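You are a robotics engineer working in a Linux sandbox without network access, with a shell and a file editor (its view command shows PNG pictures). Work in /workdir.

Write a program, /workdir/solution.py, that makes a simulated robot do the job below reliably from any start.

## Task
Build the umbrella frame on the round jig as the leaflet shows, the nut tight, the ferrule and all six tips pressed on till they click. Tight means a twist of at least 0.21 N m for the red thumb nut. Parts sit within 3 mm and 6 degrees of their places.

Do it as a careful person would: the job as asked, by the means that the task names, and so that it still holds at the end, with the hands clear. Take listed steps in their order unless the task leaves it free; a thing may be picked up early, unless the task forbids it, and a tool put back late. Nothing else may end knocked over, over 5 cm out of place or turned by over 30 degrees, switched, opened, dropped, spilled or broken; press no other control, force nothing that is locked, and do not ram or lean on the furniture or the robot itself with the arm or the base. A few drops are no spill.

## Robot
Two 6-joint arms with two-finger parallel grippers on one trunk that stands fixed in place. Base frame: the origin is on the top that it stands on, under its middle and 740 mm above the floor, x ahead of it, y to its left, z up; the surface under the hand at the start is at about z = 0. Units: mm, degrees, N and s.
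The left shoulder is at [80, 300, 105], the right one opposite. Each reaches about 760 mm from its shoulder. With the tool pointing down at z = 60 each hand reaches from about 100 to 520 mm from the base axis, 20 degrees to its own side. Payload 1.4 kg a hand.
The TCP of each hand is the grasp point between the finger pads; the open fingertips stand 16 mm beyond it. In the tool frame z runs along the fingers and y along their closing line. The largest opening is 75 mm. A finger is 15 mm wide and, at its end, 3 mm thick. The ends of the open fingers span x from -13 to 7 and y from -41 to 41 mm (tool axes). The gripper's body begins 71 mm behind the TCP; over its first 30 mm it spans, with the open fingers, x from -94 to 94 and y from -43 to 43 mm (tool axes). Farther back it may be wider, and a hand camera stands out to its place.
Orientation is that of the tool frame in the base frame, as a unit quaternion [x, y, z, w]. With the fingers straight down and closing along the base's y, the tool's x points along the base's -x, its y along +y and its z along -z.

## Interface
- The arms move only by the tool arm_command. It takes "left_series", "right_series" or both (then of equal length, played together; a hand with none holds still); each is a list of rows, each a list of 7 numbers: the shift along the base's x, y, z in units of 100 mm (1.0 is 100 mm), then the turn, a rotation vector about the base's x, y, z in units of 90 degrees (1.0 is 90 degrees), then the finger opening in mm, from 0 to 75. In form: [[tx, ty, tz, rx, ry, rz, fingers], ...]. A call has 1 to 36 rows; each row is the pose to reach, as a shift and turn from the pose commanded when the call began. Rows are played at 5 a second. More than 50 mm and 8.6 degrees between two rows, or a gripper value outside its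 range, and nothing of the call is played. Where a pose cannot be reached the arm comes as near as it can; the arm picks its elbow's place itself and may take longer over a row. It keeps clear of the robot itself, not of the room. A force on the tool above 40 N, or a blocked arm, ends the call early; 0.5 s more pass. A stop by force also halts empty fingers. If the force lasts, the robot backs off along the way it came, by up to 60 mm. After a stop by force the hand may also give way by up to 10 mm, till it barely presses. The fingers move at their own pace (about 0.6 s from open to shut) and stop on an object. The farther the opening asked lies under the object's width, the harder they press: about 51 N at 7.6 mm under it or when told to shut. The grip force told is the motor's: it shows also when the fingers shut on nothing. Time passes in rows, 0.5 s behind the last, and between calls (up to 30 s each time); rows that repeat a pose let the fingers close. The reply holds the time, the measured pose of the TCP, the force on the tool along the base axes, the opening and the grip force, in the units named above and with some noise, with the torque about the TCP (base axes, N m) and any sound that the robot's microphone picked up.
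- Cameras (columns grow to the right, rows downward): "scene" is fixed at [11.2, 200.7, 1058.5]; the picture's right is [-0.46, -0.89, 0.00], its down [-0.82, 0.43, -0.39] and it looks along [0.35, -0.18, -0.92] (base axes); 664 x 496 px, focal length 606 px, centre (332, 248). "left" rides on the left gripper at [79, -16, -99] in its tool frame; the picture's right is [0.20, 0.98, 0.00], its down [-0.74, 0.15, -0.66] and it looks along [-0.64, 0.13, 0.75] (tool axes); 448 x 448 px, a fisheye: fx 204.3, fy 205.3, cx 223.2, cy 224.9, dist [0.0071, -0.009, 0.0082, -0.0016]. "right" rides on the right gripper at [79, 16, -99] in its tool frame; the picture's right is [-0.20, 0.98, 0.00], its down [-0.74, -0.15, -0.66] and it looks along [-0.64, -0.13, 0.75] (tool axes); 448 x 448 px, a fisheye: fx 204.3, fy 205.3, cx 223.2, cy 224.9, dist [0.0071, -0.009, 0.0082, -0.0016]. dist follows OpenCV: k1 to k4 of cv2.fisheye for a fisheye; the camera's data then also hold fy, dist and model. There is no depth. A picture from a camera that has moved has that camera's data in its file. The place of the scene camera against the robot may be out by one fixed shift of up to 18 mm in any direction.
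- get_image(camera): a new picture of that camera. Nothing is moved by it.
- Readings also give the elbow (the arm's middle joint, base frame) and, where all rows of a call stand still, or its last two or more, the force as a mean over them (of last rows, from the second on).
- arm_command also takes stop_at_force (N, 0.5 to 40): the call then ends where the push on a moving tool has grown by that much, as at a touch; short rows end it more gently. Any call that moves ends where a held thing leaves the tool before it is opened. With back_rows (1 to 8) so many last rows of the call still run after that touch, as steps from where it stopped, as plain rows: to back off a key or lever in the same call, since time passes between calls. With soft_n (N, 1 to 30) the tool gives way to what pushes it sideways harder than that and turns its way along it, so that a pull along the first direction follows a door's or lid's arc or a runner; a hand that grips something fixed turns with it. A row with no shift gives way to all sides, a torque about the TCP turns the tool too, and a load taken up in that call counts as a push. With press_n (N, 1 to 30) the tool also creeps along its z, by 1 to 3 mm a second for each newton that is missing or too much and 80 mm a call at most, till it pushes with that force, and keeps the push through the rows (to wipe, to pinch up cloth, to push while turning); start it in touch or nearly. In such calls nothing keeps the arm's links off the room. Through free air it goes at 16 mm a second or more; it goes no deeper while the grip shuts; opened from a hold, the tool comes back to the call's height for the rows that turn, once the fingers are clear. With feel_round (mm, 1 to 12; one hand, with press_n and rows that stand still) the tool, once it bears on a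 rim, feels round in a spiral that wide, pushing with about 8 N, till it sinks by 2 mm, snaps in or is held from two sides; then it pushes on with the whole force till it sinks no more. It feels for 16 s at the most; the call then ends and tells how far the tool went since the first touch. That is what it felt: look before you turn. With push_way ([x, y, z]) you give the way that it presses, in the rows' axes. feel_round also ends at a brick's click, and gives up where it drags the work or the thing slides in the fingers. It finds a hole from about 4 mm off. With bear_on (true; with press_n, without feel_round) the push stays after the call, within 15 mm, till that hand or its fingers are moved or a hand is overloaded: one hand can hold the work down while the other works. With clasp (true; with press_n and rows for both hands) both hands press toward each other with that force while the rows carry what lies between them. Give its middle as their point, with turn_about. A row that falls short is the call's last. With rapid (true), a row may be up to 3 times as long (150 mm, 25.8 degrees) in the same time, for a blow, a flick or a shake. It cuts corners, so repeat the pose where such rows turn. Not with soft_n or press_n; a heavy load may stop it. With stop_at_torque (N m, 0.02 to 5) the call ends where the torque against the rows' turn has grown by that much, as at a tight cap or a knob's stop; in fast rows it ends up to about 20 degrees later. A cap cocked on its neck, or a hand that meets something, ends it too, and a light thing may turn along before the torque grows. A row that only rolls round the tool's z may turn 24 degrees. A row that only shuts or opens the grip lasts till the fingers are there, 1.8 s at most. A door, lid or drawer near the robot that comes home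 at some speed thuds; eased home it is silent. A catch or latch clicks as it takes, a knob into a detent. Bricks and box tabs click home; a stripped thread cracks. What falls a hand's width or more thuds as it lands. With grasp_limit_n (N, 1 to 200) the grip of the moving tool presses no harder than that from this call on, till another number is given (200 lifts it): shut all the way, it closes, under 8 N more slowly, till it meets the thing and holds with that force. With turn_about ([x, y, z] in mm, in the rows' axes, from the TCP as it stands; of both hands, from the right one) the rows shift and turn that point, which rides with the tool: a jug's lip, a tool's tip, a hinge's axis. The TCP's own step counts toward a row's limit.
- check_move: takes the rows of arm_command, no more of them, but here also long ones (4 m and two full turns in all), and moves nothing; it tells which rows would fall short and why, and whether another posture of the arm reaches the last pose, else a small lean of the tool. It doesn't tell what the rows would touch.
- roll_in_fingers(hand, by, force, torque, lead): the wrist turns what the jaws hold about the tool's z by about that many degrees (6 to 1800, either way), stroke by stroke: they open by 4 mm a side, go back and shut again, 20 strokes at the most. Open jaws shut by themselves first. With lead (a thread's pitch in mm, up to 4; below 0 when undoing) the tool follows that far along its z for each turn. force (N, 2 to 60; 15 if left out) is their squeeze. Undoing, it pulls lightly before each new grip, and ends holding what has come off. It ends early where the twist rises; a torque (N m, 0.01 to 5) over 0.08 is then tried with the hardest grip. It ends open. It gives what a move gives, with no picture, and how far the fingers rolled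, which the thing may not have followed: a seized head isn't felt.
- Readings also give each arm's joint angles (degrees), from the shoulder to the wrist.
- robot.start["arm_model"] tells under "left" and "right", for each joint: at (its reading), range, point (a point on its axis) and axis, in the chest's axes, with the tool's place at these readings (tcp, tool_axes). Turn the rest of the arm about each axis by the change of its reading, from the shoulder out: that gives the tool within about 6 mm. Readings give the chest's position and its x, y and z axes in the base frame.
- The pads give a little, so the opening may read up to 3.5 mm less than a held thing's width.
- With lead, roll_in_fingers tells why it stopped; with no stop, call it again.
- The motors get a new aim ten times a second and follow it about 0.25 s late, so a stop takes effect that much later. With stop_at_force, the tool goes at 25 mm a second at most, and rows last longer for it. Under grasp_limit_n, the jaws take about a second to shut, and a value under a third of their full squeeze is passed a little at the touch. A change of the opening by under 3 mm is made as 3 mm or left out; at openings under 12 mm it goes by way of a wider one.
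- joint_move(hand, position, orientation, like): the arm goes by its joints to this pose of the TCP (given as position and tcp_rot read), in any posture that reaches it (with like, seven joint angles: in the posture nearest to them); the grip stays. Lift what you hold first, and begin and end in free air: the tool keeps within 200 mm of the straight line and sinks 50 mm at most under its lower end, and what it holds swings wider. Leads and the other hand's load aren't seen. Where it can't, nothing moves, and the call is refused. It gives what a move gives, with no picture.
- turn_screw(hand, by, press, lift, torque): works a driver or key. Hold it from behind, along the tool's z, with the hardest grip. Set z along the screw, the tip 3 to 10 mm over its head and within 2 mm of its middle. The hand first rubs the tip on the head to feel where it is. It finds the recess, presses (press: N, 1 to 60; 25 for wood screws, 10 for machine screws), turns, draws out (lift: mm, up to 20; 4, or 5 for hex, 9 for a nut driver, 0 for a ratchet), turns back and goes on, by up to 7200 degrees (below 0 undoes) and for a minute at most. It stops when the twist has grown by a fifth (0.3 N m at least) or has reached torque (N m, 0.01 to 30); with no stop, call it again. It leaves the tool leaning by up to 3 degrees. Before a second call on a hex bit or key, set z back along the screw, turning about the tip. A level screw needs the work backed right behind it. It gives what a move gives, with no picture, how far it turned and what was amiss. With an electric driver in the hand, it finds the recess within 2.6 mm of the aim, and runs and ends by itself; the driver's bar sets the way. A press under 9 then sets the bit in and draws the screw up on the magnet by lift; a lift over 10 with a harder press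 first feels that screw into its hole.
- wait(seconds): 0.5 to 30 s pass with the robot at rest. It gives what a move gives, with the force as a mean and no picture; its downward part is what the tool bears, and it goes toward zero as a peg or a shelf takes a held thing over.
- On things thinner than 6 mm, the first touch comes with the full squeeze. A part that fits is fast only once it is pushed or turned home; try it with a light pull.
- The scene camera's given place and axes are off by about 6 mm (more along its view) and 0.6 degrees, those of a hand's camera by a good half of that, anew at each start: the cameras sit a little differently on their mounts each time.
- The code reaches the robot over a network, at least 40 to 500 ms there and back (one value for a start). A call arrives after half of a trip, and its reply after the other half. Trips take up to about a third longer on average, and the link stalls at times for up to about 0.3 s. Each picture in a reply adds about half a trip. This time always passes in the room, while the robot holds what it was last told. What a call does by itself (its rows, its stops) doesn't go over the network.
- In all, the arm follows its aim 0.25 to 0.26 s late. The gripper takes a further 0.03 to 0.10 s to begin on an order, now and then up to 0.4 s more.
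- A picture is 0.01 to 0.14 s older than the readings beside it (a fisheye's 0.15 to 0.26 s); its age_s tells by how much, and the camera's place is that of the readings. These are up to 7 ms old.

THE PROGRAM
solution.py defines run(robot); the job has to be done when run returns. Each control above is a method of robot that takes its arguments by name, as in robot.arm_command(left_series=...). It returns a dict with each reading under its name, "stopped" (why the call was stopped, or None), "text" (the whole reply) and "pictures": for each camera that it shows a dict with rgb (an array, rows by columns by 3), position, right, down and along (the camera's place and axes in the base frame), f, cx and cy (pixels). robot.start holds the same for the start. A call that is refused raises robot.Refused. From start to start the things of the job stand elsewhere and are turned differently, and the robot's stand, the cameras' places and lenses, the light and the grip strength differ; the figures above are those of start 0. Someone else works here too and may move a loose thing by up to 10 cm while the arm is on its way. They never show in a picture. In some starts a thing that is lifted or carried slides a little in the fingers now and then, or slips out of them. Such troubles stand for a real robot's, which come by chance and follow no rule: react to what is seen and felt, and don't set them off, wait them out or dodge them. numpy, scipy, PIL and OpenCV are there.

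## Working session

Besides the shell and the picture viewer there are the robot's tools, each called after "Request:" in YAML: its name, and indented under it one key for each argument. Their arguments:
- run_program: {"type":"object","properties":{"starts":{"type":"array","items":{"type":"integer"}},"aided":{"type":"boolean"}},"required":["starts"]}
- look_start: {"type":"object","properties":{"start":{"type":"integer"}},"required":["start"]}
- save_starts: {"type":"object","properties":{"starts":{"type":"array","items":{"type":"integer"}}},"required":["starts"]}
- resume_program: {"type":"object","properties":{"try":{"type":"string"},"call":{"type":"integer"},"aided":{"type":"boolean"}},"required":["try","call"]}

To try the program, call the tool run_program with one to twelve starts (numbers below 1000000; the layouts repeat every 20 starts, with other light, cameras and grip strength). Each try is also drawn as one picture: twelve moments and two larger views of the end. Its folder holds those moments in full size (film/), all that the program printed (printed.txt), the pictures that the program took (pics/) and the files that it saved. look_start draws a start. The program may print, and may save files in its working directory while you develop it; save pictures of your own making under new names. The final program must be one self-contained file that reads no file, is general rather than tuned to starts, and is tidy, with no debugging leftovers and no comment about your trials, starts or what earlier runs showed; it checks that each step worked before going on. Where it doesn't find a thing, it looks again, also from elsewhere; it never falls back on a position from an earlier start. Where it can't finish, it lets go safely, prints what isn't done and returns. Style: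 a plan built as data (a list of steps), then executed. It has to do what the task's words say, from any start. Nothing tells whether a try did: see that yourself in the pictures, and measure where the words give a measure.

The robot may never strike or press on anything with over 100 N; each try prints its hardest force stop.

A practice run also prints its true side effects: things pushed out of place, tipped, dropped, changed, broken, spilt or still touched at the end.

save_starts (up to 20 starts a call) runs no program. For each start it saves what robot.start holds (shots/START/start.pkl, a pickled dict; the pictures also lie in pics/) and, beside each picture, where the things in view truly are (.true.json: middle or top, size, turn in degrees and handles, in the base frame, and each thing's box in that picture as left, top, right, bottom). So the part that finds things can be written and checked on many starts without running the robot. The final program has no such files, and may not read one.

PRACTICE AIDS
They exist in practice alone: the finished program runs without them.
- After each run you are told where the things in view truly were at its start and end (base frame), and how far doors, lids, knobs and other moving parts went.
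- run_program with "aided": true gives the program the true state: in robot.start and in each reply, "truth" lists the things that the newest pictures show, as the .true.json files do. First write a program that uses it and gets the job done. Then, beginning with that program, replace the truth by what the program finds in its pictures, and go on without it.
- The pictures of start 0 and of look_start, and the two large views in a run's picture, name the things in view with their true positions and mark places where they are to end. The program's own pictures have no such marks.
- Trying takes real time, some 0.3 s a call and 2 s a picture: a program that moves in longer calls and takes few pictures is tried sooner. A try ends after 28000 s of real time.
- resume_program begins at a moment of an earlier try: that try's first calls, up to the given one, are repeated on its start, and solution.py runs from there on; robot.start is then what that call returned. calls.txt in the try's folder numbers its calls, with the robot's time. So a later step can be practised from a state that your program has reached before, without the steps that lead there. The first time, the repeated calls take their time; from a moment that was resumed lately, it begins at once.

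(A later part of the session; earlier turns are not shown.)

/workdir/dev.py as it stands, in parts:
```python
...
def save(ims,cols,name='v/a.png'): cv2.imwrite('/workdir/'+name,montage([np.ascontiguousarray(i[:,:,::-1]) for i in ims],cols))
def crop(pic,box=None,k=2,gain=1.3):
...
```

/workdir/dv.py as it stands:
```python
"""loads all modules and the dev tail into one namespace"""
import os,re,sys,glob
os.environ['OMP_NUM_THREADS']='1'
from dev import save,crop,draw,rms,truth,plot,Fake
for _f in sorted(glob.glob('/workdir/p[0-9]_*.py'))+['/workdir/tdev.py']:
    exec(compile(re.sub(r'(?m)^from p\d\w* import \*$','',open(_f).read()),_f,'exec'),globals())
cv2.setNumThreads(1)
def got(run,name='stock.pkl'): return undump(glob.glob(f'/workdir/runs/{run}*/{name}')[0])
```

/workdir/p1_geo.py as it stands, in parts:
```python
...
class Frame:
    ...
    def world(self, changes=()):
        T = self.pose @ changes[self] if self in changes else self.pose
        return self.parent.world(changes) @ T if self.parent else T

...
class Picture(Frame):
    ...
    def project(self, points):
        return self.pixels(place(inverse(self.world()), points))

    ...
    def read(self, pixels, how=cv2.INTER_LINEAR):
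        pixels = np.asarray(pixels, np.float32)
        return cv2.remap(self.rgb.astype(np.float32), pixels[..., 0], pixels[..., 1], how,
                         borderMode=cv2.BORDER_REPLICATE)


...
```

```bash
cd /workdir && cat p6_plan.py; grep -n "def find_shaft" -A45 p5_see.py; grep -n "SHAFT\|TRAY\|STRIP" p3_models.py; for r in 054_start153 054_start173 054_start233 054_start333 052_start113; do echo == $r; head -14 runs/$r/say.txt | cut -c1-170; done
```

```text
from p5_see import *


# ---------------------------------------------------------------- choosing grips

PAD = grid((-6, 2), (6.1, 16.1), 0.5).reshape(-1, 3)[:, [0, 2, 1]]
SPARE_OPENING, SPARE_HEIGHT = 12.0, 1.5
REGRIP_COST, ROUGH_COST, BLIND_COST, SHUN_COST = 5.0, 6.0, 4.0, 8.0


def pinch(tilt, depth):
    """The tool's pose about a point that it grips, tilted, with its fingers reaching `depth` below that point."""
    T = spin(Y, 180 - tilt)
    level = place(T, np.concatenate(finger_edges(0, 1)))[:, 2].min() + depth
    pad = place(T, PAD)
    return shift(-pad[np.argsort(abs(pad[:, 2] - level))[:20], 0].mean(), 0, -level) @ T


def grips(part):
    """Poses of the tool on the part as it rests now, in the part's frame, and what each costs."""
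    T, poses, costs = part.world(), [], []
    T = pose(T[:3, 3]) @ spin(Z, heading(T[:, 0])) if part.upright() else T
    yaws = [heading(T[:, 0]) + 90] if part.upright() else heading(part.axis()) + np.array([0, 180])
    for rank, point in enumerate(place(T, part.kind.holds)):
        for yaw, tilt in itertools.product(yaws, np.arange(-42, 73, 6)):
            depth = min(point[2] - part.heights()[0] - part.kind.rails - SPARE_HEIGHT, 7)
            poses.append(inverse(T) @ pose(point) @ spin(Z, yaw) @ pinch(tilt, depth))
            costs.append((tilt / 35) ** 2 + 0.3 * rank)
    return np.array(poses), np.array(costs)


class Berth:
    """Where a part is taken from or brought to: its pose, the turns that leave it the same there,
    the straight way that leads out, and the force that it takes to go in."""

    def __init__(self, kind, pose, turns, way, force=0.0):
        self.kind, self.pose, self.turns, self.way, self.force = kind, pose, turns, way, force
        self.width, self.rough, self.sighted = kind.width, False, None

    @classmethod
    def on_top(cls, part):
        rise = 30 + max(0, part.heights()[1] - place(part.world(), part.kind.holds)[:, 2].min())
        berth = cls(part.kind, part.world(), part.kind.turns if part.upright() else np.eye(4)[None], rise * Z)
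        berth.sighted = part.middle()
        return berth

    @classmethod
    def last_resorts(cls, part):
        """Berths for taking a short lying part with the hand askew or leaning sideways, so that the part turns in the grip."""
        T, leans = part.world(), np.array([0] if part.kind.rails else [-16, -8, 0, 8, 16])
        axes = pose(place(T, part.kind.holds[0])) @ spin(Z, heading(part.axis()))
        manners = [(combine(spin(Z, [-20, -10, 0, 10, 20]), shift(z=0.16 * abs(leans)) @ spin(X, leans)), part.kind.width),
                   (spin(Z, np.arange(-90, 90, 10)), length(np.ptp(part.shape.points, axis=0)[1:]))]
        for turns, width in manners[:2 if part.heights()[0] < 5 else 1] if part.radius < 25 and not part.upright() else ():
            berth = cls.on_top(part)
            berth.turns, berth.width, berth.rough = inverse(T) @ axes @ turns @ inverse(axes) @ T, width, True
            yield berth

    def postures(self, arm, tools):
        """The joint angles along the way for each of the tool's poses, and what they cost."""
        shares = np.linspace(3 / length(self.way), 1, 2 + int(length(self.way) / 18))
        q = arm.backward(pose(shares[:, None] * self.way)[:, None] @ tools)
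        room = arm.slack(q).min(0)
        cost = (np.maximum(22 - room, 0) / 10) ** 2 + (length(tools[:, :3, 3] - arm.shoulder) / 500) ** 2
        cost += (q[0, :, 5] / 110) ** 2 + ((q[0, :, 4] - 90) / 70) ** 2
        cost += SHUN_COST * sum(np.exp(-(length(q - bad).min(0) / 30) ** 2) for bad in arm.shunned)
        fine = (room > 4) & (abs(np.diff(q, axis=0)).max((0, 2)) < 30)
        if self.force and fine.any():
            reserve = arm.strength(q[0, fine], self.pose[:3, 3], -unit(self.way)) / self.force
            cost[fine] += np.where(reserve > 1.15, (np.maximum(1.8 - reserve, 0) / 0.25) ** 2, np.inf)
        return q, np.where(fine, cost, np.inf)

    def crowding(self, cell, arm, q, bodies):
        """What it costs that the open hand comes near to things in these postures, or that they block its view."""
        gaps = cell.gaps(arm, q.reshape(-1, 6), self.width + SPARE_OPENING, bodies=[*bodies, Part(self.kind, self.pose)])
        fingers, rest = gaps.reshape(2, len(q), -1).min(1)
        cost = np.where((fingers > 2) & (rest > 5), (np.maximum(14 - rest, 0) / 6) ** 2, np.inf)
        if self.sighted is not None:
            eyes = (arm.forward(q[-1]) @ arm.mount)[:, :3, 3]
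            near = [body for body in bodies if length(body.middle() - self.sighted) < body.radius + 120]
            cost += BLIND_COST * np.any([body.hides(self.sighted, eyes, 3) for body in near], 0)
        return cost

    def costs(self, cell, arm, holds, bodies):
        """For each hold, the cost of the best turn and that turn. It is infinite where none is clear and in reach."""
        q, cost = self.postures(arm, combine(self.pose, self.turns, holds))
        pending = np.isfinite(cost)
        while True:
            turn = cost.reshape(len(self.turns), -1).argmin(0)
            best = turn * len(holds) + np.arange(len(holds))
            index = best[pending[best]]
            if not len(index):
                return cost[best], self.turns[turn]
            cost[index] += self.crowding(cell, arm, q[:, index], bodies)
            pending[index] = False


def offers(cell, berth, holds, bodies, among=None):
    """The costs and turns at a berth, by arm and hold; `among` tells which of these are worth trying."""
    costs, turns = np.full((2, len(holds)), np.inf), np.zeros((2, len(holds), 4, 4))
    for i, arm in enumerate(cell.arms):
        index = np.arange(len(holds)) if among is None else np.flatnonzero(among[i])
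        if len(index):
            costs[i, index], turns[i, index] = berth.costs(cell, arm, holds[index], bodies)
    return costs, turns


def best_tool(cell, berth, holds, bodies):
    """The arm and the pose of its tool that best serve at a berth."""
    costs, turns = offers(cell, berth, holds, bodies)
    i = np.unravel_index(costs.argmin(), costs.shape)
    if np.isinf(costs[i]):
        raise Setback(f"no hand gets at the {berth.kind.name}")
    return cell.arms[i[0]], berth.pose @ turns[i] @ holds[i[1]]


def take_cost(cell, part, later):
    """What the best plain grip on a resting part costs once the later things are there, too."""
    holds, costs = grips(part)
    bodies = [body for body in [*cell.bodies, *later] if body is not part]
    return (offers(cell, Berth.on_top(part), holds, bodies)[0] + costs).min()


def free_places(cell, part, bodies):
    """Poses in which the part could rest on the table as it does now, the handier ones first."""
    random = np.random.default_rng(0)
    x, y, yaws = random.uniform((110, -480, 0), (480, 480, 360), (4000, 3)).T
    order = np.argsort(np.hypot(x - 260, y / 2) + random.uniform(0, 120, len(x)))
    poses = (shift(x, y) @ spin(Z, yaws) @ shift(*-part.middle()[:2], -part.heights()[0]) @ part.world())[order]
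    for body in cell.stand, *bodies:
        points = place(inverse(body.world()) @ poses, part.kind.balls[::2, :3]).reshape(-1, 3)
        poses = poses[body.shape.distance(points, np.zeros(len(points)), 25).reshape(len(poses), -1).min(1, initial=25) > 20]
    return poses[length(poses[:, :2, 3] - cell.jig.pose[:2, 3]) > 150]


Carry = collections.namedtuple("Carry", "cost part arm hold source take_turn berth put_turn")


class Errand:
    """The ways to take a resting part and bring it to a berth. `later` are the things that will
    have been mounted by the time that it goes there."""

    def __init__(self, cell, part, source, berth, later):
        self.cell, self.part, self.source, self.berth = cell, part, source, berth
        self.holds, self.hold_costs = grips(part)
        bodies = [body for body in cell.bodies if body is not part]
        self.bodies = [*bodies, *later]
        self.take, self.take_turns = offers(cell, self.source, self.holds, bodies)
        self.put, self.put_turns = offers(cell, berth, self.holds, self.bodies)
        self.take += self.hold_costs + source.rough * ROUGH_COST
        self.least_staged = self.take.min() + REGRIP_COST + (self.hold_costs + self.put).min() + 3

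    def carry(self, goal, costs, turns, further):
        i = np.unravel_index((self.take + costs).argmin(), costs.shape)
        return Carry(self.take[i] + costs[i] + further, self.part, self.cell.arms[i[0]], self.holds[i[1]],
                     self.source, self.take_turns[i], goal, turns[i])

    def direct(self):
        return self.carry(self.berth, self.put, self.put_turns, np.inf if self.source.rough else 0)

    def staged(self):
        """Carries to places on the table from where another grip or hand brings the part to the berth."""
        for T in free_places(self.cell, self.part, self.bodies)[:300]:
            stage = Berth.on_top(Part(self.part.kind, T))
            stage.width = self.source.width
            costs, turns = offers(self.cell, stage, self.holds, self.bodies, np.isfinite(self.take) | np.isfinite(self.put))
            carry = self.carry(stage, costs, turns, REGRIP_COST + (costs + self.hold_costs + self.put).min())
            if np.isfinite(carry.cost):
                yield carry


def plan_carry(cell, parts, berth, direct=True, stages=True, later=()):
    """The best way to bring one of the parts to the berth; or, if it needs a new grip, to a place on the table."""
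    errands = [Errand(cell, part, source, berth, later) for part in parts
               for source in [Berth.on_top(part), *(Berth.last_resorts(part) if stages else ())]]
    if not errands:
        raise Setback(f"no loose {berth.kind.name} is known")
    best = min((errand.direct() for errand in errands), key=lambda carry: carry.cost)
    best = best if direct else best._replace(cost=np.inf)
    for errand in sorted(errands, key=lambda errand: errand.least_staged)[:3] if stages else ():
        if errand.least_staged < best.cost:
            best = min([best, *itertools.islice(errand.staged(), 20)], key=lambda carry: carry.cost)
    return best
157:def find_shaft(rack, pictures, blockers):
158-    """The shaft in its holder, in which it may lean. Each view may show it a little shifted."""
159-    upright = Part(SHAFT, rack.pose @ shift(z=10))
160-    views, tries = best_views(pictures, upright.middle(), blockers, 4), [(0.45, upright)]
161-    for offset, lean in itertools.product(AROUND[:9], LEANS) if views else ():
162-        shaft = Part(SHAFT, shift(*offset) @ upright.pose @ lean)
163-        sights = [Sight(view, Body(shaft.shape, np.eye(4), shaft), [*view.robot, *blockers]) for view in views]
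164-        fit(sights, {shaft: (3, 3, 0.5, 2, 2, 3), **{sight.body: (2, 2, 0.7, 0, 0, 0) for sight in sights}}, (8, 5, 3, 2))
165-        tries.append((joint_match(sights) - 0.01 * angle_between(shaft.axis(), Z), shaft))
166-    return max(tries, key=lambda entry: entry[0])[1]
167-
168-
169-def find_leaflet(jig, pictures):
170-    tries, shape = [], leaflet_shape()
171-    for x, y in itertools.product((155, 175, 195), range(-140, 141, 35)):
172-        leaflet = Body(shape, shift(*jig.pose[:2, 3] + [x, y]))
173-        sights = [Sight(picture, leaflet, [picture.parent, jig]) for picture in pictures]
174-        fit(sights, {leaflet: (10, 25, 0.01, 0.01, 0.01, 2)}, (12, 7, 4))
175-        tries.append((np.mean([sight.match for sight in sights]), leaflet))
176-    return max(tries, key=lambda entry: entry[0])
177-
178-
179-def find_jig(picture, shape, yaws):
180-    """The jig as one picture shows it, with the share of its edges that were found."""
181-    total, weights = chart([picture], "green", (100, -400), (600, 300), 4.0, 9, ())
182-    radius = length(grid((-136, -136), (137, 137), 4.0))
183-    score = cv2.filter2D((total / (weights + 1e-9) - 0.4) * (weights > 0), -1,
184-                         (radius < 118) * 1.0 - (radius > 118) * (radius < 135), borderType=cv2.BORDER_CONSTANT)
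185-    centre = grid((100, -400), (600, 300), 4.0)[np.unravel_index(score.argmax(), score.shape)]
186-    tries = []
187-    for yaw in yaws:
188-        jig = Body(shape, pose(centre) @ spin(Z, yaw))
189-        sight = Sight(picture, jig, [picture.parent])
190-        fit([sight], {jig: pose_spread(12, 3)}, (15, 11, 8, 5, 3, 2))
191-        tries.append((sight.match, jig))
192-    return max(tries, key=lambda entry: entry[0])
193-
194-
195-def viewpoints(arm, target, distance, elevation=75.0, turn=None, lean=0.0):
196-    """Joint angles that show the target from about that distance and elevation, the best first.
197-    `turn` is the camera's heading against the arm's, and `lean` tilts the hand sideways."""
198-    turns, tilts, above, scale = (a.ravel() for a in np.meshgrid(
199-        np.arange(-110, 111, 10.0), np.arange(-30, 61, 7.5), (8, 18, 28, 38), (0.8, 0.9, 1, 1.15, 1.3, 1.5)))
200-    tools = spin(Z, heading(target - arm.shoulder) + turns) @ spin(Y, -tilts) @ spin(X, lean) @ spin(Y, 180)
201-    rays = (tools @ arm.mount @ spin(X, above))[:, :3, 2]
202-    tools[:, :3, 3] = target - rays * (distance * scale)[:, None] - (tools @ arm.mount)[:, :3, 3]
84:SHAFT = Kind("shaft", shaft_shape(), "steel", 6, [70 * Z, 85 * Z], 12)
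== 054_start153
DONE look round 50 82.5
take shaft left 52 match 1 [ 1.2 -3.2  0.2 -0.1  0.2 -0.6]
  low 0.7
  miss [ 0.5 -0.2  0.5] width 11.1 F [0.3, 1.4, 0.3]
  witness 80 0.40 -> 0.15 6 [ 17. -15. 137.  12.  77.  39.] [-112.  -90.  102.]
  first tilt 61 [ 43.  -0. 109.  10.  92. -15.]
  register 61 28 0.39 -> 0.73 [-9.4 -2.  -1.   0.3  0.6 -0.6]
  register 61 28 0.32 -> 0.66 [ 1.6 -6.7 -5.9  0.6 -0.   0.9]
SETBACK shaft 61 the shaft does not show in the hand
SETBACK shaft 62 the left arm was stopped: stopped in row 10 (left hand): the arm was blocked; the commanded pose is now the measured one
  SLID [ 0.3  0.6 -2.1 -0.1 34.  -0. ] 0.25 0.60
  set down [ 2.4  3.8 10.8  2.2 -0.4 -0.7] [-6.4, 1.3, 11.3]
SETBACK shaft 159 the tip was not found
SETBACK shaft 241 the tip was not found
== 054_start173
DONE look round 50 81.1
take shaft left 52 match 1 [ 0.5 -3.3  0.8 -0.1  0.2 -0.2]
  low -0.4
  miss [-0.5 -0.5  0.1] width 11.3 F [-2.0, -0.2, 0.0]
  witness 80 0.38 -> 0.14 2 [20. 15. 98. 35. 69.  3.] [ -25. -107.  113.]
  first tilt 61 [ 43.  -0. 110.  10.  92. -15.]
  register 61 28 0.39 -> 0.71 [-9.1 -2.5 -1.3 -0.2  0.6 -0.8]
  register 61 28 0.44 -> 0.63 [ 7.  -3.6 -4.7  0.8  0.1  0.8]
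SETBACK shaft 61 the shaft does not show in the hand
SETBACK shaft 62 the left arm was stopped: stopped in row 10 (left hand): the arm was blocked; the commanded pose is now the measured one
SETBACK shaft 65 the shaft does not show in the hand
SETBACK shaft 67 the shaft does not show in the hand
SETBACK shaft 69 the shaft does not show in the hand
  SLID [ 0.6  0.4 -1.8 -0.  33.8  0.5] 0.27 0.52
== 054_start233
DONE look round 50 91.3
take shaft left 52 match 1 [-1.9 -3.5  0.9 -0.3  0.7 -1.8]
  low 0.7
  miss [0.4 0.4 0.6] width 11.1 F [-1.5, -0.7, 0.3]
  witness 80 0.42 -> 0.14 2 [20. 15. 98. 35. 69.  3.] [ -24. -108.  113.]
  first tilt 61 [ 43.   0. 109.  10.  92. -15.]
  register 61 28 0.36 -> 0.68 [-8.6 -1.6 -1.1  0.   0.4 -0.7]
  register 61 28 0.39 -> 0.59 [ 6.6 -4.2 -4.6  0.7 -0.1  0.8]
SETBACK shaft 61 the shaft does not show in the hand
SETBACK shaft 62 the left arm was stopped: stopped in row 10 (left hand): the arm was blocked; the commanded pose is now the measured one
  SLID [ 1.6  0.9 -2.5 -0.3 33.7  0.5] 0.23 0.75
  set down [ 0.   2.6  5.   0.9  0.3 -0.1] [-0.8, 0.5, 3.1]
SETBACK shaft 152 the tip was not found
SETBACK shaft 168 the left arm was stopped: stopped in row 14 (left hand): the arm was blocked (forearm on something outside); the commanded pose is now the measured one
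== 054_start333
DONE look round 50 81.2
take shaft left 52 match 1 [ 0.7 -1.3 -2.1 -0.2  0.6 -1.6]
  low 0.3
  miss [ 0.4 -0.2  0.1] width 11.1 F [-0.4, 0.1, 0.5]
  witness 80 0.42 -> 0.15 0 [ 12.   7. 117.  32.  72.  55.] [-45. -73. 127.]
  first tilt 61 [ 43.  -0. 109.  11.  92. -15.]
  register 62 28 0.31 -> 0.68 [-9.5 -2.6 -1.2 -0.3  0.6 -0.8]
  register 62 28 0.23 -> 0.69 [-0.3 -8.5 -4.3  0.6 -0.5  1. ]
SETBACK shaft 62 the shaft does not show in the hand
SETBACK shaft 63 the left arm was stopped: stopped in row 10 (left hand): the arm was blocked; the commanded pose is now the measured one
SETBACK shaft 66 the shaft does not show in the hand
SETBACK shaft 68 the shaft does not show in the hand
SETBACK shaft 70 the shaft does not show in the hand
== 052_start113
DONE look round 50 96.5
SETBACK shaft 52 the shaft is not where it was seen
SETBACK shaft 60 the shaft is not where it was seen
take shaft left 68 match 1 [-14.2  -2.9   0.4   0.5  -0.2   0.3]
  low 0.4
  miss [ 0.7  0.  -0.2] width 10.9 F [-1.0, -0.1, 0.2]
  witness 80 0.41 -> 0.16 0 [ 17. -14. 136.  12.  77.  39.] [-112.  -89.  102.]
  first tilt 47 [ 47.   7. 104.  23.  81.  -8.]
  SLID [-4.1 -0.9  0.9 -0.  -0.1  0. ] 0.64 0.71
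  watch 77 78 67 93 97 [-0.8 -1.5 15.1  0.4 -0.2 -0. ] inhand [-0.  -0.1 -0.2 -0. ] true-mine r 184.5 z -1.4 tilt 5
  watch 80 77 62 91 94 [ 0.7  1.5  2.7  0.6 -0.2  0.1] inhand [-0.3 -0.1 -0.4  0.6] true-mine r 184.8 z -1.0 tilt 5
  enter [ 0.4 -2.6 -6.9 -0.5 -0.   0.1] [0.2, 0.5, 0.2] []
  watch 84 82 61 92 94 [ 0.4 -2.9 -6.5 -0.6 -0.1 -0. ] inhand [-0.1 -0.1 -0.3  0.4] true-mine r 183.8 z -0.8 tilt 4
  home [ 0.1 -7.9 13.3 -2.2 -0.  -0.3] [-0.7, 2.1, 5.2] []
```

```bash
cd /workdir && cat q39.py; cat v2.py | head -40; ls runs/054_start153 runs/054_start153/pics | head -80; sed -n 55,161p p3_models.py
```

```text
from dv import *
from PIL import Image,ImageDraw
P={p.call:p for p in got(sys.argv[1],'pics.pkl')}
cs=[int(a) for a in sys.argv[2:]]; n=min(4,len(cs))
W=Image.new('RGB',(448*n,448*((len(cs)+n-1)//n)))
for i,c in enumerate(cs):
    im=Image.fromarray(P[c].rgb); ImageDraw.Draw(im).text((5,5),str(c),fill=(255,255,0)); W.paste(im,(448*(i%n),448*(i//n)))
W.save('v/a.png')
from dv import *
P={p.call:p for p in got(sys.argv[1],'pics.pkl')}; ims=[]; top=[]
for a in sys.argv[2:]:
    p=P[int(a)]; B=[Body(s,T) for s,T in getattr(p,'scene',[])]
    S=[Sight(p,b,[*p.robot,*B]) for b in B[:getattr(p,'n',0)]]
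    c=p.project(place(B[0].pose,eval(os.environ.get('AT','(0,0,0)')))); h=float(os.environ.get('H',30)); g=float(os.environ.get('G',1.8)); k=float(os.environ.get('W',300))/2/h
    top.append(draw(S,(c[0]-h,c[1]-h,c[0]+h,c[1]+h),k,g,text=a,r=0)); ims.append(draw(S,(c[0]-h,c[1]-h,c[0]+h,c[1]+h),k,g,text=a,r=1.3))
save(top+ims,len(ims))
runs/054_start153:
calls.txt
fail159.pkl
fail241.pkl
fail299.pkl
fail61.pkl
fail62.pkl
film
film.png
log.pkl
lookround.pkl
pics
pics.pkl
printed.txt
say.txt
solution.py

runs/054_start153/pics:
000_left.json
000_left.png
000_right.json
000_right.png
000_scene.json
000_scene.png
007_right.json
007_right.png
010_right.json
010_right.png
012_right.json
012_right.png
015_right.json
015_right.png
017_right.json
017_right.png
020_right.json
020_right.png
022_right.json
022_right.png
025_right.json
025_right.png
027_right.json
027_right.png
030_right.json
030_right.png
032_right.json
032_right.png
036_left.json
036_left.png
038_left.json
038_left.png
041_left.json
041_left.png
043_left.json
043_left.png
046_left.json
046_left.png
048_left.json
048_left.png
051_left.json
051_left.png
053_left.json
053_left.png
056_left.json
056_left.png
058_left.json
058_left.png
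061_left.json
061_left.png
065_left.json
065_left.png
076_left.json
076_left.png
077_right.json
077_right.png
082_left.json
082_left.png
091_left.json
091_left.png
093_left.json
093_left.png
def rib_shape():
    side = np.array([(0, -6, -4), (4.8, -6, -4), (4.8, -3, -4), (120, -3, -4)])
    rib = Shape().prism(np.r_[side, side[::-1] * [1, -1, 1]], 8, (2, 1, 24, 2, 24, 1, 2, 5), 3)
    rib.solids = []
    rib.solid(corners((0, 4.8), (-6, 6), (-4, 4))).solid(corners((4.8, 120), (-3, 3), (-4, 4)))
    return rib.join(Shape().lathe([(0, 120), (2, 120), (2, 132), (1.3, 133), (0, 133)], 1.5), spin(Y, 90))


class Kind:
    """A sort of part. `fold` is its symmetry about z (0 if round), `holds` are the points where it may be
    gripped, `width` is its width there and `rest` its usual pose on a level top, between rails `rails` high."""

    def __init__(self, name, shape, colour, fold, holds=(), width=0.0, rest=np.eye(4), bore=0.0, rails=0.0):
        self.name, self.shape, self.colour, self.fold, self.rest, self.bore = name, shape, colour, fold, rest, bore
        self.holds, self.width, self.rails = holds, width, rails
        self.turns = spin(X, [0, 180]) if fold == 1 else spin(Z, np.arange(0, 360, 360 / (fold or 24)))
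        points = np.r_[shape.points, shape.edges[:, 0]]
        points = points[np.unique((points / 7).round(), axis=0, return_index=True)[1]]
        self.balls = np.c_[points, np.ones(len(points))]


def ring(name, colour, radius, height, bore):
    return Kind(name, Shape().tube(radius, 0, height, bore, 2), colour, 0, [0.6 * height * Z], 2 * radius, bore=bore)


RUNNER_PROFILE = [(7.2, 0), (17, 0), (17, 5), (12.4, 5), (12.4, 24), (19, 24), (19, 32), (7.2, 32)]
FERRULE_PROFILE = [(4.4, 0), (7.9, 0), (7.5, 11), (6.55, 23), (4, 27.6), (0, 27.6)]
TIP_PROFILE = [(2.5, 0), (6, 0), (6, 20.5), (5.3, 23), (3.6, 25.1), (1, 26), (0, 26)]

SHAFT = Kind("shaft", shaft_shape(), "steel", 6, [70 * Z, 85 * Z], 12)
RUNNER = Kind("runner", Shape().lathe(RUNNER_PROFILE, 2), "black", 0, [28 * Z], 38)
SPACER = ring("spacer", "cream", 10.5, 20, 7.2)
CROWN = Kind("crown", crown_shape(), "white", 6, [9 * Z], 52)
RIB = Kind("rib", rib_shape(), "black", 1, [32 * X, 48 * X, 64 * X], 6, shift(-66.5, 0, 4))
COVER = ring("cover", "black", 25, 8, 4.4)
WASHER = ring("washer", "blue", 16, 8, 4.4)
NUT = ring("nut", "red", 13.7, 13, 4.2)
FERRULE = Kind("ferrule", Shape().lathe(FERRULE_PROFILE, 1.5), "black", 0, [13 * Z], 15,
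               shift(z=7.4) @ spin(Y, 92.5) @ shift(z=-13))
TIP = Kind("tip", Shape().lathe(TIP_PROFILE, 1.5), "yellow", 0, [14 * Z], 12,
           shift(z=6) @ spin(Y, 90) @ shift(z=-13), rails=2.0)
RIB_RACK = Kind("rib rack", rib_rack_shape(), "wood", 2)
TIP_RACK = Kind("tip rack", tip_rack_shape(), "wood", 1, rest=shift(-99.5))


class Part(Body):
    def __init__(self, kind, pose, parent=None):
        super().__init__(kind.shape, pose, parent)
        self.kind = kind

    def axis(self):
        return self.world()[:3, 0 if self.kind is RIB else 2]

    def upright(self):
        return abs(self.axis()[2]) > 0.8

    def heights(self):
        z = place(self.world(), self.shape.points)[:, 2]
        return z.min(), z.max()


# ---------------------------------------------------------------- the hand, in the tool frame

FINGER_THICKNESS = np.array([(16, 2.6), (15, 2.8), (8, 4.15), (0, 5.5), (-8, 7.2), (-20, 10.8), (-35, 17.5),
                             (-50, 23.8), (-71, 24)])
FINGER_BACK = np.array([(16, -6, 0), (14, -7, 0.1), (7, -13.6, 0.2), (0, -19.5, 0.2), (-8, -27, 0.8),
                        (-18, -35.8, 1.4), (-30, -46.5, 2.1), (-55, -88, 3), (-71, -92, 3)])


def finger_edges(opening, s):
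    """A finger's outer front, back and inner front edges."""
    return (np.array([(6, s * (opening / 2 + y), z) for z, y in FINGER_THICKNESS]),
            np.array([(x, s * (opening / 2 + y), z) for z, x, y in FINGER_BACK]),
            np.array([(6, s * opening / 2, z) for z, _ in FINGER_THICKNESS]))


@functools.lru_cache(None)
def hand_shape(opening):
    hand = Shape().solid(corners((-94, 7), (-50, 50), (-85, -69)))
    for s, part in itertools.product((1, -1), (slice(0, 4), slice(3, 6), slice(5, 7), slice(6, 9))):
        hand.solid(np.concatenate([edge[part] for edge in finger_edges(opening, s)]))
    return hand


def finger_outlines(opening):
    outlines = Shape()
    for s in (1, -1):
        front, back, inner = finger_edges(opening, s)
        for a, b in zip(front[1:7], front[2:8]):
            outlines.line(a, b, X, s * Y, 5)
        for a, b in zip(back[1:6], back[2:7]):
            outlines.line(a, b, -s * Y, -X, 4)
        outlines.line(inner[0], front[0], X, Z, 2)
    return outlines


@functools.lru_cache(None)
def hand_balls(side, opening):
    """Balls (x, y, z, radius) that fill the hand."""
    balls = [(-44, 0, z, 33) for z in (-105, -135, -165)]
    balls += [(x, y, -80, 13) for x in np.linspace(-85, -3, 6) for y in np.linspace(-34, 34, 5)]
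    balls += [(80, 16 * side, -102, 19), (52, 11 * side, -118, 13), (26, 6 * side, -124, 13), (0, 0, -128, 13)]
    for z, count in (14.6, 4), (10.5, 4), (5.5, 4), (0, 4), (-7, 4), (-15, 4), (-24, 4), (-35, 4), (-48, 4), (-62, 5):
        r = np.interp(-z, -FINGER_THICKNESS[:, 0], FINGER_THICKNESS[:, 1]) / 2
        back = np.interp(-z, -FINGER_BACK[:, 0], FINGER_BACK[:, 1])
        balls += [(x, s * (opening / 2 + r), z, r) for x in np.linspace(back + r, 6 - r, count) for s in (1, -1)]
    return np.array(balls, float)
```

```bash
cd /workdir && sed -n 1,54p p3_models.py; rm -f v/a.png; python3 - <<'E'
from dv import *
from PIL import Image,ImageDraw
P={p.call:p for p in got('054_start153','pics.pkl')}
print(sorted(P)[:40])
ims=[Image.fromarray(P[c].rgb) for c in (52,60,61)]
W=Image.new('RGB',(448*3,448+600))
for i,im in enumerate(ims): W.paste(im,(448*i,0))
L=got('054_start153','lookround.pkl')
print(type(L))
p=P[52]
c=p.project(np.array([478,369,50.]))
print(c)
W.paste(ims[0].crop((int(c[0])-75,int(c[1])-75,int(c[0])+75,int(c[1])+75)).resize((600,600),Image.LANCZOS),(0,448))
p=P[50]; c=p.project(np.array([478,369,50.])); print(c)
W.paste(Image.fromarray(p.rgb).crop((int(c[0])-75,int(c[1])-75,int(c[0])+75,int(c[1])+75)).resize((600,600),Image.LANCZOS),(600,448))
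W.save('v/a.png')
E
```

```text
from p2_fit import *


# ---------------------------------------------------------------- the things of the job

def jig_shape():
    post = Shape().lathe([(0, 9.3), (4.85, 9.3), (4.85, 99.5), (0, 99.5)], spacing=6)
    post.edges = post.edges[:0]
    face = np.array([(-13, 99.5), (13, 99.5), (13, 112.6), (10.9, 112.6), (7.7, 105), (-7.7, 105), (-10.9, 112.6),
                     (-13, 112.6)])
    for s in (1, -1):
        post.outline(np.c_[np.full(8, 4.9 * s), face * [s, 1]], s * X, [5, 2, 0, 2, 5, 2, 0, 2])
        post.line((-4.9, 13 * s, 112.6), (4.9, 13 * s, 112.6), Z, s * Y, 3)
        post.line((-4.9, 13 * s, 99.5), (4.9, 13 * s, 99.5), -Z, s * Y, 3)
        post.solid([(x, y * s, z) for x in (-4.9, 4.9) for y, z in [(13, 105), *face[2:5]]])
    post.solid(corners((-4.9, 4.9), (-13, 13), (99.5, 105)))
    jig = Shape().tube(117.8, 0, 9.3, spacing=4.5).tube(23.6, 9.3, 13.2, spacing=4)
    jig.prism(polygon(6, 34.1, 13.2), 27, 6, 6, ends=(1,)).outline(polygon(6, 12, 40.2)[::-1], Z, 2)
    for k in range(6):
        jig.join(post, spin(Z, 60 * k) @ shift(100))
    return jig


def leaflet_shape():
    lean = shift(z=4) @ spin(Y, 30)
    face = place(lean, [(0, 211, 340), (0, 211, 0), (0, -211, 0), (0, -211, 340)])
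    sheet = Shape().outline(face, lean[:3, :3] @ -X, (20, 40, 20), closed=False)
    return sheet.solid(np.r_[face, corners((0, 175), (-211, 211), (0,))])


def rib_rack_shape():
    rack = Shape().prism(rectangle(-115, 115, 60, 0), 6, (30, 15), 1)
    for y in (-42, 42):
        rack.prism(rectangle(-115, 115, 4, 6) + y * Y, 10, (20, 1), 1, ends=(1,))
    return rack


def tip_rack_shape():
    return Shape().prism(rectangle(-30, 229, 30, 0), 10, (35, 10), 1).tube(14, 10, 28)


def shaft_shape():
    shaft = Shape().prism(polygon(6, 12, 0), 25, 2, 8, ends=(-1,)).tube(11, 25, 31, spacing=2)
    shaft.prism(polygon(6, 12, 31), 68, 2, 16, ends=(1,))
    return shaft.lathe([(0, 99), (3.85, 99), (3.85, 139.3), (3, 140.2), (0, 140.2)], 2)


def crown_shape():
    side = [(26, -15), (26, -3.4), (21, -3.4), (21, -6.4), (15.2, -6.4), (15.2, 6.4), (21, 6.4), (21, 3.4), (26, 3.4)]
    top = place(spin(Z, np.arange(0, 360, 60)), np.c_[side, np.full(9, 16)]).reshape(-1, 3)
    crown = Shape().outline(top, Z, (4, 2, 1, 2, 4, 2, 1, 2, 4)).outline(polygon(6, 12.1, 16)[::-1], Z, 2)
    return crown.prism(polygon(6, 52, 0), 16, 8, 4, ends=(-1,))


[6, 8, 10, 12, 14, 16, 18, 20, 22, 24, 26, 29, 31, 33, 35, 37, 39, 41, 43, 45, 47, 49, 52, 60, 61, 65, 72, 74, 76, 78, 80, 82, 84, 86, 88, 90, 92, 95, 97, 100]
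<class 'dict'>
[260.57  54.45]Traceback (most recent call last):
  File "<stdin>", line 14, in <module>
KeyError: 50
```

View /workdir/v/a.png

```text
The path /workdir/v/a.png does not exist. Please provide a valid path.
```

```bash
cd /workdir && rm -f v/a.png; python3 - <<'E'
from dv import *
from PIL import Image,ImageDraw
P={p.call:p for p in got('054_start153','pics.pkl')}
ims=[Image.fromarray(P[c].rgb) for c in (52,60,61)]
W=Image.new('RGB',(448*3,448+448))
for i,im in enumerate(ims): W.paste(im,(448*i,0))
L=got('054_start153','lookround.pkl')
print(L.keys())
k=0
for c0 in (52,49,47,45,43):
    p=P[c0]
    c=p.project(np.array([478,369,60.])); print(c0,c)
    if 0<c[0]<448 and 0<c[1]<448 and k<3:
        W.paste(Image.fromarray(p.rgb).crop((int(c[0])-70,int(c[1])-70,int(c[0])+70,int(c[1])+70)).resize((448,448),Image.LANCZOS),(448*k,448)); k+=1
W.save('v/a.png')
for b in L['bodies']:
    if getattr(b,'kind',None) and b.kind.name in('shaft','tip rack'): print(b.kind.name,b.world().round(3))
E
cat shots/153/*.true.json shots/153/pics/*scene*.true.json 2>/dev/null | python3 -c "
import sys,re
s=sys.stdin.read(); i=s.find('shaft'); print(s[max(0,i-100):i+700])"
```

```text
dict_keys(['cell', 'calls'])
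52 [258.38  61.31]
49 [278.42 266.29]
47 [343.42 117.91]
45 [208.45 105.66]
43 [162.83 248.18]
{"time_s": 0.0, "things": [{"name": "umbrella shaft", "centre": [478.0, 369.0, 81.0], "size": [22.0, 22.0, 141.0], "yaw": -95.0, "tilt": 6, "foot_top_z": [9.0, 152.0]}, {"name": "black runner", "centre": [429.0, 66.0, 16.0], "size": [38.0, 38.0, 32.0], "yaw": -73.0, "tilt": 0, "foot_top_z": [0.0, 32.0], "box": [294, 185, 313, 207]}, {"name": "cream spacer", "centre": [253.0, 117.0, 10.0], "size": [21.0, 21.0, 20.0], "yaw": -75.0, "tilt": 0, "foot_top_z": [0.0, 20.0], "box": [252, 268, 264, 281]}, {"name": "white crown", "centre": [630.0, 206.0, 8.0], "size": [52.0, 60.0, 16.0], "yaw": 85.0, "tilt": 0, "foot_top_z": [0.0, 16.0], "box": [248, 86, 276, 114]}, {"name": "black rib", "centre": [291.0, -249.0, 20.0], "size": [8.0, 12.0, 133.0]Traceback (most recent call last):
  File "<stdin>", line 16, in <module>
KeyError: 'bodies'
```

View /workdir/v/a.png

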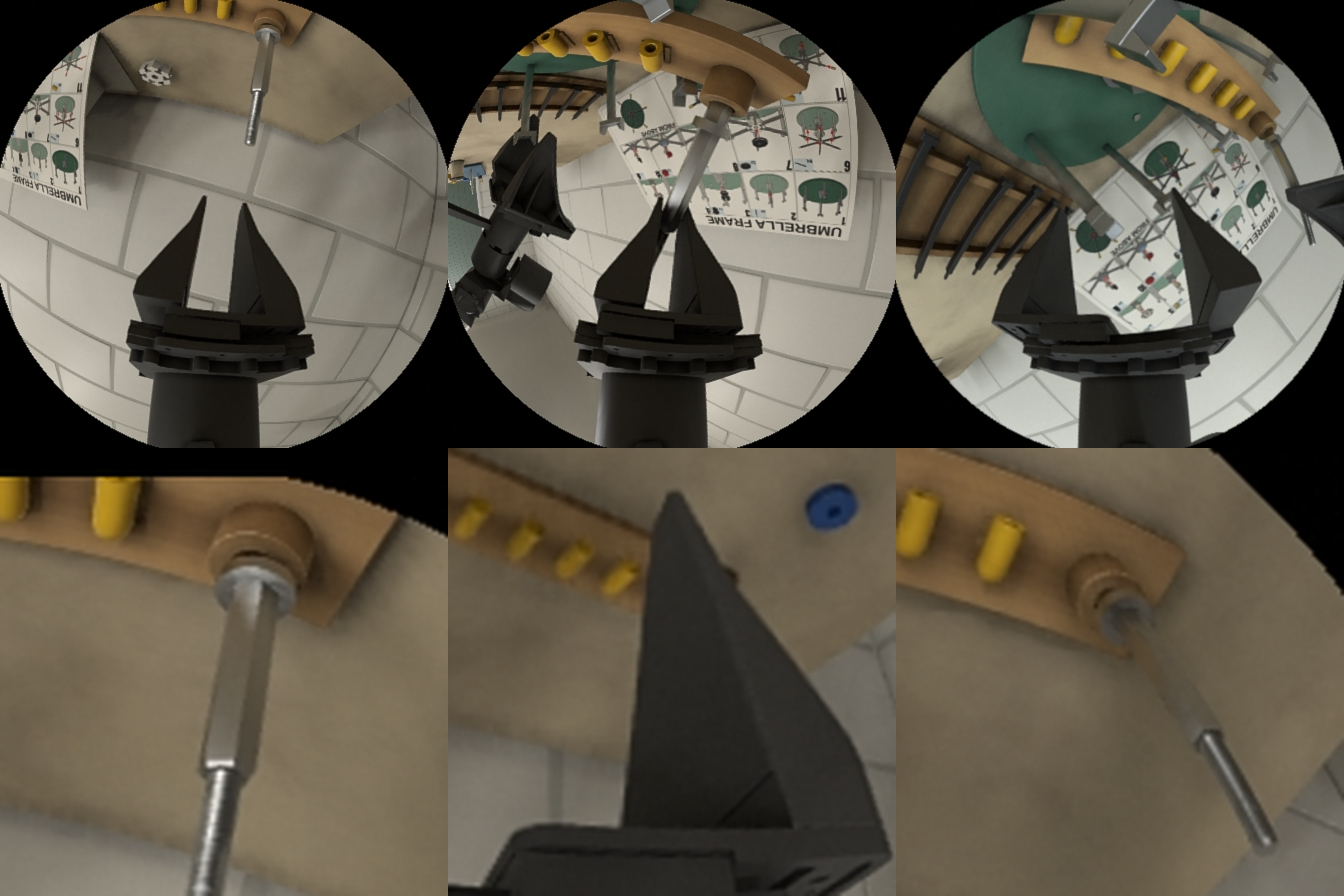

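```bash
cd /workdir && grep -n "def glide" -B32 -A62 p4_arm.py; cat t7.py; grep -n "def find_on_top" -A16 p5_see.py; grep -n "find_shaft" p*.py; grep -n "def take_stock" -A48 p5_see.py
```

```text
199-        rows, q = [], self.goal if start is None else start
200-        for station in stations:
201-            fine = q + (station - q) * np.linspace(0, 1, 41)[:, None]
202-            T = self.forward(fine)
203-            steps = motion(inverse(T[:-1]) @ T[1:])
204-            cost = np.r_[0, np.cumsum(np.maximum.reduce([length(steps[:, :3]) / mm, length(steps[:, 3:]) / degrees,
205-                                                         abs(np.diff(fine, axis=0)).max(1) / 10]) + 1e-9)]
206-            shares = np.interp(np.linspace(0, cost[-1], int(cost[-1]) + 2)[1:], cost, np.linspace(0, 1, 41))
207-            rows.append(q + (station - q) * shares[:, None])
208-            q = station
209-        return np.concatenate(rows)
210-
211-    def rows_along(self, poses, mm=15.0, degrees=7.5, partly=False):
212-        """Rows along straight lines of the tool from the present goal; if `partly`, as far as the arm reaches."""
213-        rows, T = [], self.aim()
214-        for target in poses:
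215-            step = motion(inverse(T) @ target)
216-            count = int(max(length(step[:3]) / mm, length(step[3:]) / degrees)) + 1
217-            rows.append(self.backward(blend(T, target, np.arange(1, count + 1) / count)))
218-            T = target
219-        rows = np.concatenate(rows)
220-        in_reach = np.minimum.accumulate(self.slack(rows)) > -1
221-        if not in_reach[0 if partly else -1]:
222-            raise Setback(f"the {self.name} arm cannot reach along its way")
223-        return rows[in_reach]
224-
225-    def move(self, rows):
226-        """A move through free air."""
227-        trouble = self.play(np.r_[rows, rows[-1:]])
228-        if trouble:
229-            raise Setback(f"the {self.name} arm was stopped: {trouble}")
230-
231:    def glide(self, *poses, mm=15.0):
232-        self.move(self.rows_along(poses, mm))
233-
234-    def approach(self, T, way):
235-        """Comes to a pose in free air from the side that `way` points to. Each joint arrives turning as
236-        it will go on to, so friction holds it back by the same angle each time, and that lag is allowed for."""
237-        line = self.backward(pose(np.linspace(9, 0, 5)[:, None] * way) @ T)
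238-        q = line[-1]
239-        if self.slack(line).min() < 0:
240-            raise Setback(f"the {self.name} arm cannot reach along its way")
241-        advance = (T - self.forward(q + np.eye(6)))[:, :3, 3] @ way
242-        self.onward = np.sign(q - line[2] + 0.04 * advance + 0.12 * self.onward)
243-        first = np.where(self.onward * (q - line[0]) < DETOUR, q - self.onward * DETOUR, line[0])
244-        self.move(np.r_[self.rows_along([self.forward(first)]), [first], line[1:]])
245-        self.restart()
246-
247-    def settle(self, T, way, within):
248-        """Approaches a pose till the hand is that near to it, across the way."""
249-        for _ in range(4):
250-            self.approach(T, way)
251-            miss = (self.hand.pose - T)[:3, 3]
252-            if length(miss - 0.7 * (miss @ way) * way) < within:
253-                return
254-
255-    def withdraw(self):
256-        """Goes back into free air by the poses noted on the way in."""
257-        poses, self.retreat = self.retreat, []
258-        if poses:
259-            self.move(self.rows_along(poses, 10, partly=True))
260-
261-    def holds(self, kind):
262-        return self.width > max(kind.width - 4.5, 2)
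263-
264-    def travel(self, q):
265-        """Goes to these joint angles by a clear way."""
266-        self.move(self.rows_through(self.cell.route(self, q)))
267-
268-    def grip(self, opening):
269-        self.opening = float(np.clip(opening, 0, 75))
270-        self.play(np.repeat([self.goal], 3, 0))
271-
272-    def picture(self):
273-        data = self.cell.call("get_image", camera=self.name)["pictures"][self.name]
274-        self.sense()
275-        picture = Picture(data, self.mount, self.hand)
276-        picture.arm, picture.joints, picture.tints = self, self.read_joints(), None
277-        other = self.cell.other(self)
278-        picture.robot = [self.hand, other.hand, self.cell.stand, *self.limbs(), *other.limbs()]
279-        return picture
280-
281-    def limbs(self):
282-        frames = self.links(self.joints())
283-        return [Body(shape, frames[k]) for k, shape in LIMBS.items()]
284-
285-    def balls(self, frames, opening, load):
286-        """Centres and radii of balls that fill the hand, what it holds and the arm."""
287-        hand = hand_balls(self.side, round(opening))
288-        hand = hand if load is None else np.r_[hand, load]
289-        parts = [(frames[6], hand), (frames[4], np.array([(0, 0, 0, 36), (40, 0, 0, 36), (0, 0, 74, 40.0)])),
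290-                 (frames[2], np.array([(x, 0, 50, 42.0) for x in range(0, 240, 45)])),
291-                 (frames[1], np.array([(0, 0, z, 46.0) for z in range(60, 300, 50)]))]
292-        return (np.concatenate([place(T, balls[:, :3]) for T, balls in parts], 1),
293-                np.concatenate([balls[:, 3] for _, balls in parts]), len(hand))
def trouble(cell,step,e):
    import traceback
    say('SETBACK',step.name,CALLS[0],e)
    if not isinstance(e,Setback): say(traceback.format_exc())
    dump('fail%d.pkl'%CALLS[0],dict(cell=cell,calls=CALLS[0]))
def finished(cell,step):
    pics,cell.pictures=cell.pictures,[]
    dump(step.name.replace(' ','')+'.pkl',dict(cell=cell,calls=CALLS[0])); say('DONE',step.name,CALLS[0],cell.readings['clock'])
_run=run
def run(robot):
    begin(robot); t=time.time(); c=time.process_time()
    del PLAN[STOP or 99:]
    try: _run(robot)
    finally: dump('pics.pkl',PICS); dump('log.pkl',LOG); print('real %d cpu %d'%(time.time()-t,time.process_time()-c))
116:def find_on_top(part, picture, blockers):
117-    """Measures a resting part from close by; where that matches poorly, starting from places around it, too."""
118-    known, tries = part.pose, []
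119-    for offset in AROUND:
120-        part.pose = shift(*offset) @ known
121-        match = fit_on_top(part, picture, blockers, (3, 3, min(part.radius / 15, 2), 0.3, 0.3, 3))
122-        tries.append((match - 0.005 * length(offset), part.pose))
123-        if match > 0.9:
124-            break
125-    match, T = max(tries, key=lambda entry: entry[0])
126-    part.pose = T if match > 0.5 else known
127-    return match > 0.5
128-
129-
130-def best_views(pictures, point, blockers, count):
131-    quality = np.array([view_quality(picture, point[None], blockers)[0] for picture in pictures])
132-    return [pictures[i] for i in np.argsort(-quality)[:count] if quality[i] > 0.3 * quality.max()]
p5_see.py:157:def find_shaft(rack, pictures, blockers):
p5_see.py:413:        cell.bodies.append(find_shaft(tip_rack, pictures, cell.bodies))
405:def take_stock(cell, pictures, spots=()):
406-    """Finds the racks and the parts whose places are not known, looking first at the spots if need be."""
407-    spots = [*spots, *SEARCH_SPOTS]
408-    for kind, yaws in (RIB_RACK, (-90, 90)), (TIP_RACK, (-180, 0)):
409-        if missing(cell, kind):
410-            search(cell, kind, pictures, spots, sure=0.65, yaws=yaws, count=2)
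411-    rib_rack, tip_rack = *cell.loose(RIB_RACK), *cell.loose(TIP_RACK)
412-    if missing(cell, SHAFT):
413-        cell.bodies.append(find_shaft(tip_rack, pictures, cell.bodies))
414-    for rack, kind, floor, turn in (rib_rack, RIB, 16, -90), (tip_rack, TIP, 10, 90):
415-        box, yaw = place(rack.pose, rack.shape.points)[:, :2], heading(rack.pose[:, 0]) + turn
416-        for along in None, 0, -70, 70:
417-            if missing(cell, kind):
418-                views = pictures if along is None else look(cell, rack.middle() + along * rack.pose[:3, 0], 200)
419-                found = candidates(kind, views, cell.bodies, box.min(0), box.max(0), floor, (yaw - 4, yaw + 9), 7)
420-                found = [part for match, part in found if match > 0.5 and over(rack, part.middle())]
421-                cell.bodies += found[:missing(cell, kind)]
422-    for kind in STOCK:
423-        for _ in range(missing(cell, kind)):
424-            search(cell, kind, pictures, spots)
425-
426-
427-def follow_rack(cell, rack):
428-    """Measures a rack anew, as it may have been pushed, and forgets what lay on it. Returns the pictures taken."""
429-    pictures, middle, yaw = look(cell, rack.middle(), 250), rack.middle()[:2], heading(rack.pose[:, 0])
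430-    for part in cell.loose(rack.kind, *STOCK):
431-        if over(rack, part.middle()):
432-            cell.bodies.remove(part)
433-    found = candidates(rack.kind, pictures, cell.bodies, middle - 110, middle + 110, yaws=(yaw - 40, yaw + 40), count=2)
434-    cell.bodies.append(next((moved for match, moved in found if match > 0.55), rack))
435-    return pictures
436-
437-
438-def look_again(cell, spot):
439-    """Looks over the table around a spot, forgets what is no longer in its place and finds it again."""
440-    pictures = [picture for turn in (-40, 40) for picture in look(cell, spot, 260, turn=turn)]
441-    for rack in cell.loose(RIB_RACK, TIP_RACK):
442-        if over(rack, spot):
443-            pictures += follow_rack(cell, rack)
444-    for part in cell.loose(*STOCK):
445-        others = [body for body in cell.bodies if body is not part]
446-        if length(part.middle() - spot) < 60 + part.radius and confirm(part.kind, part.pose, pictures, others, False)[0] < 0.6:
447-            cell.bodies.remove(part)
448-    take_stock(cell, pictures, [spot + (x, y, 0) for x, y in ((-70, 0), (0, 70), (0, -70), (70, 0))])
```

```bash
cd /workdir && grep -n "^def \|^class " p1_geo.py p2_fit.py | cut -c1-150; grep -n "def fit" -A32 p2_fit.py; grep -n "def withdraw" -A16 p4_arm.py
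```

```text
p1_geo.py:16:class Setback(Exception):
p1_geo.py:22:def length(v):
p1_geo.py:26:def unit(v):
p1_geo.py:31:def wrap(angle, period=360.0):
p1_geo.py:35:def heading(v):
p1_geo.py:39:def angle_between(a, b):
p1_geo.py:43:def pose(position=(0, 0, 0), rotation=np.eye(3)):
p1_geo.py:50:def shift(x=0.0, y=0.0, z=0.0):
p1_geo.py:54:def spin(axis, degrees):
p1_geo.py:65:def nudge(x):
p1_geo.py:70:def turn_vector(T):
p1_geo.py:74:def motion(T):
p1_geo.py:79:def inverse(T):
p1_geo.py:84:def place(T, points):
p1_geo.py:90:def blend(a, b, shares):
p1_geo.py:96:def combine(*factors):
p1_geo.py:101:class Frame:
p1_geo.py:122:def camera_pose(data):
p1_geo.py:127:class Picture(Frame):
p1_geo.py:167:def polygon(sides, across, z):
p1_geo.py:174:def corners(xs, ys, zs):
p1_geo.py:178:def rectangle(x0, x1, half_width, z):
p1_geo.py:182:class Shape:
p1_geo.py:336:class Body(Frame):
p2_fit.py:6:class Sight:
p2_fit.py:94:def fit(sights, free, reaches=(6, 3, 2), noise=1.0):
p2_fit.py:130:def edge_count(sights):
p2_fit.py:134:def joint_match(sights):
94:def fit(sights, free, reaches=(6, 3, 2), noise=1.0):
95-    """Moves the frames in `free`, each known within six spreads or a covariance, till the sights'
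96-    edges lie on those of the pictures. Returns the frames' new covariances."""
97-    frames = list(free)
98-    blocks = [slice(6 * i, 6 * i + 6) for i in range(len(frames))]
99-    prior = np.zeros((6 * len(frames),) * 2)
100-    for frame, block in zip(frames, blocks):
101-        spread = np.asarray(free[frame], float)
102-        prior[block, block] = np.linalg.inv(spread) if spread.ndim == 2 else np.diag(np.maximum(spread, 1e-3) ** -2)
103-    x = np.zeros(len(prior))
104-    changes = {frame: np.eye(4) for frame in frames}
105-    for reach in reaches:
106-        slopes, x0 = [], x
107-        for sight in sights:
108-            sight.search(changes, reach)
109-            slopes.append(np.zeros((len(sight.points), len(x))))
110-            for frame, block in zip(frames, blocks):
111-                for k in range(6) if frame in sight.frames else ():
112-                    changed = {**changes, frame: nudge(x[block] + 0.01 * np.eye(6)[k])}
113-                    slopes[-1][:, block.start + k] = sight.offsets(changed) / 0.01
114-        for scale in np.geomspace(reach * 0.7, max(reach * 0.25, 0.7), 5):
115-            hessian, gradient = prior, prior @ x
116-            for sight, slope in zip(sights, slopes):
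117-                miss, trust = sight.misses(slope @ (x - x0), scale)
118-                weighted = slope.T * trust / max(noise, scale) ** 2
119-                hessian, gradient = hessian + weighted @ slope, gradient + weighted @ miss
120-            x = x - np.linalg.solve(hessian, gradient)
121-        changes = {frame: nudge(x[block]) for frame, block in zip(frames, blocks)}
122-    for sight in sights:
123-        sight.misses(sight.offsets(changes), 0.8)
124-    for frame in frames:
125-        frame.pose = frame.pose @ changes[frame]
126-    covariance = np.linalg.inv(hessian)
255:    def withdraw(self):
256-        """Goes back into free air by the poses noted on the way in."""
257-        poses, self.retreat = self.retreat, []
258-        if poses:
259-            self.move(self.rows_along(poses, 10, partly=True))
260-
261-    def holds(self, kind):
262-        return self.width > max(kind.width - 4.5, 2)
263-
264-    def travel(self, q):
265-        """Goes to these joint angles by a clear way."""
266-        self.move(self.rows_through(self.cell.route(self, q)))
267-
268-    def grip(self, opening):
269-        self.opening = float(np.clip(opening, 0, 75))
270-        self.play(np.repeat([self.goal], 3, 0))
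271-
```

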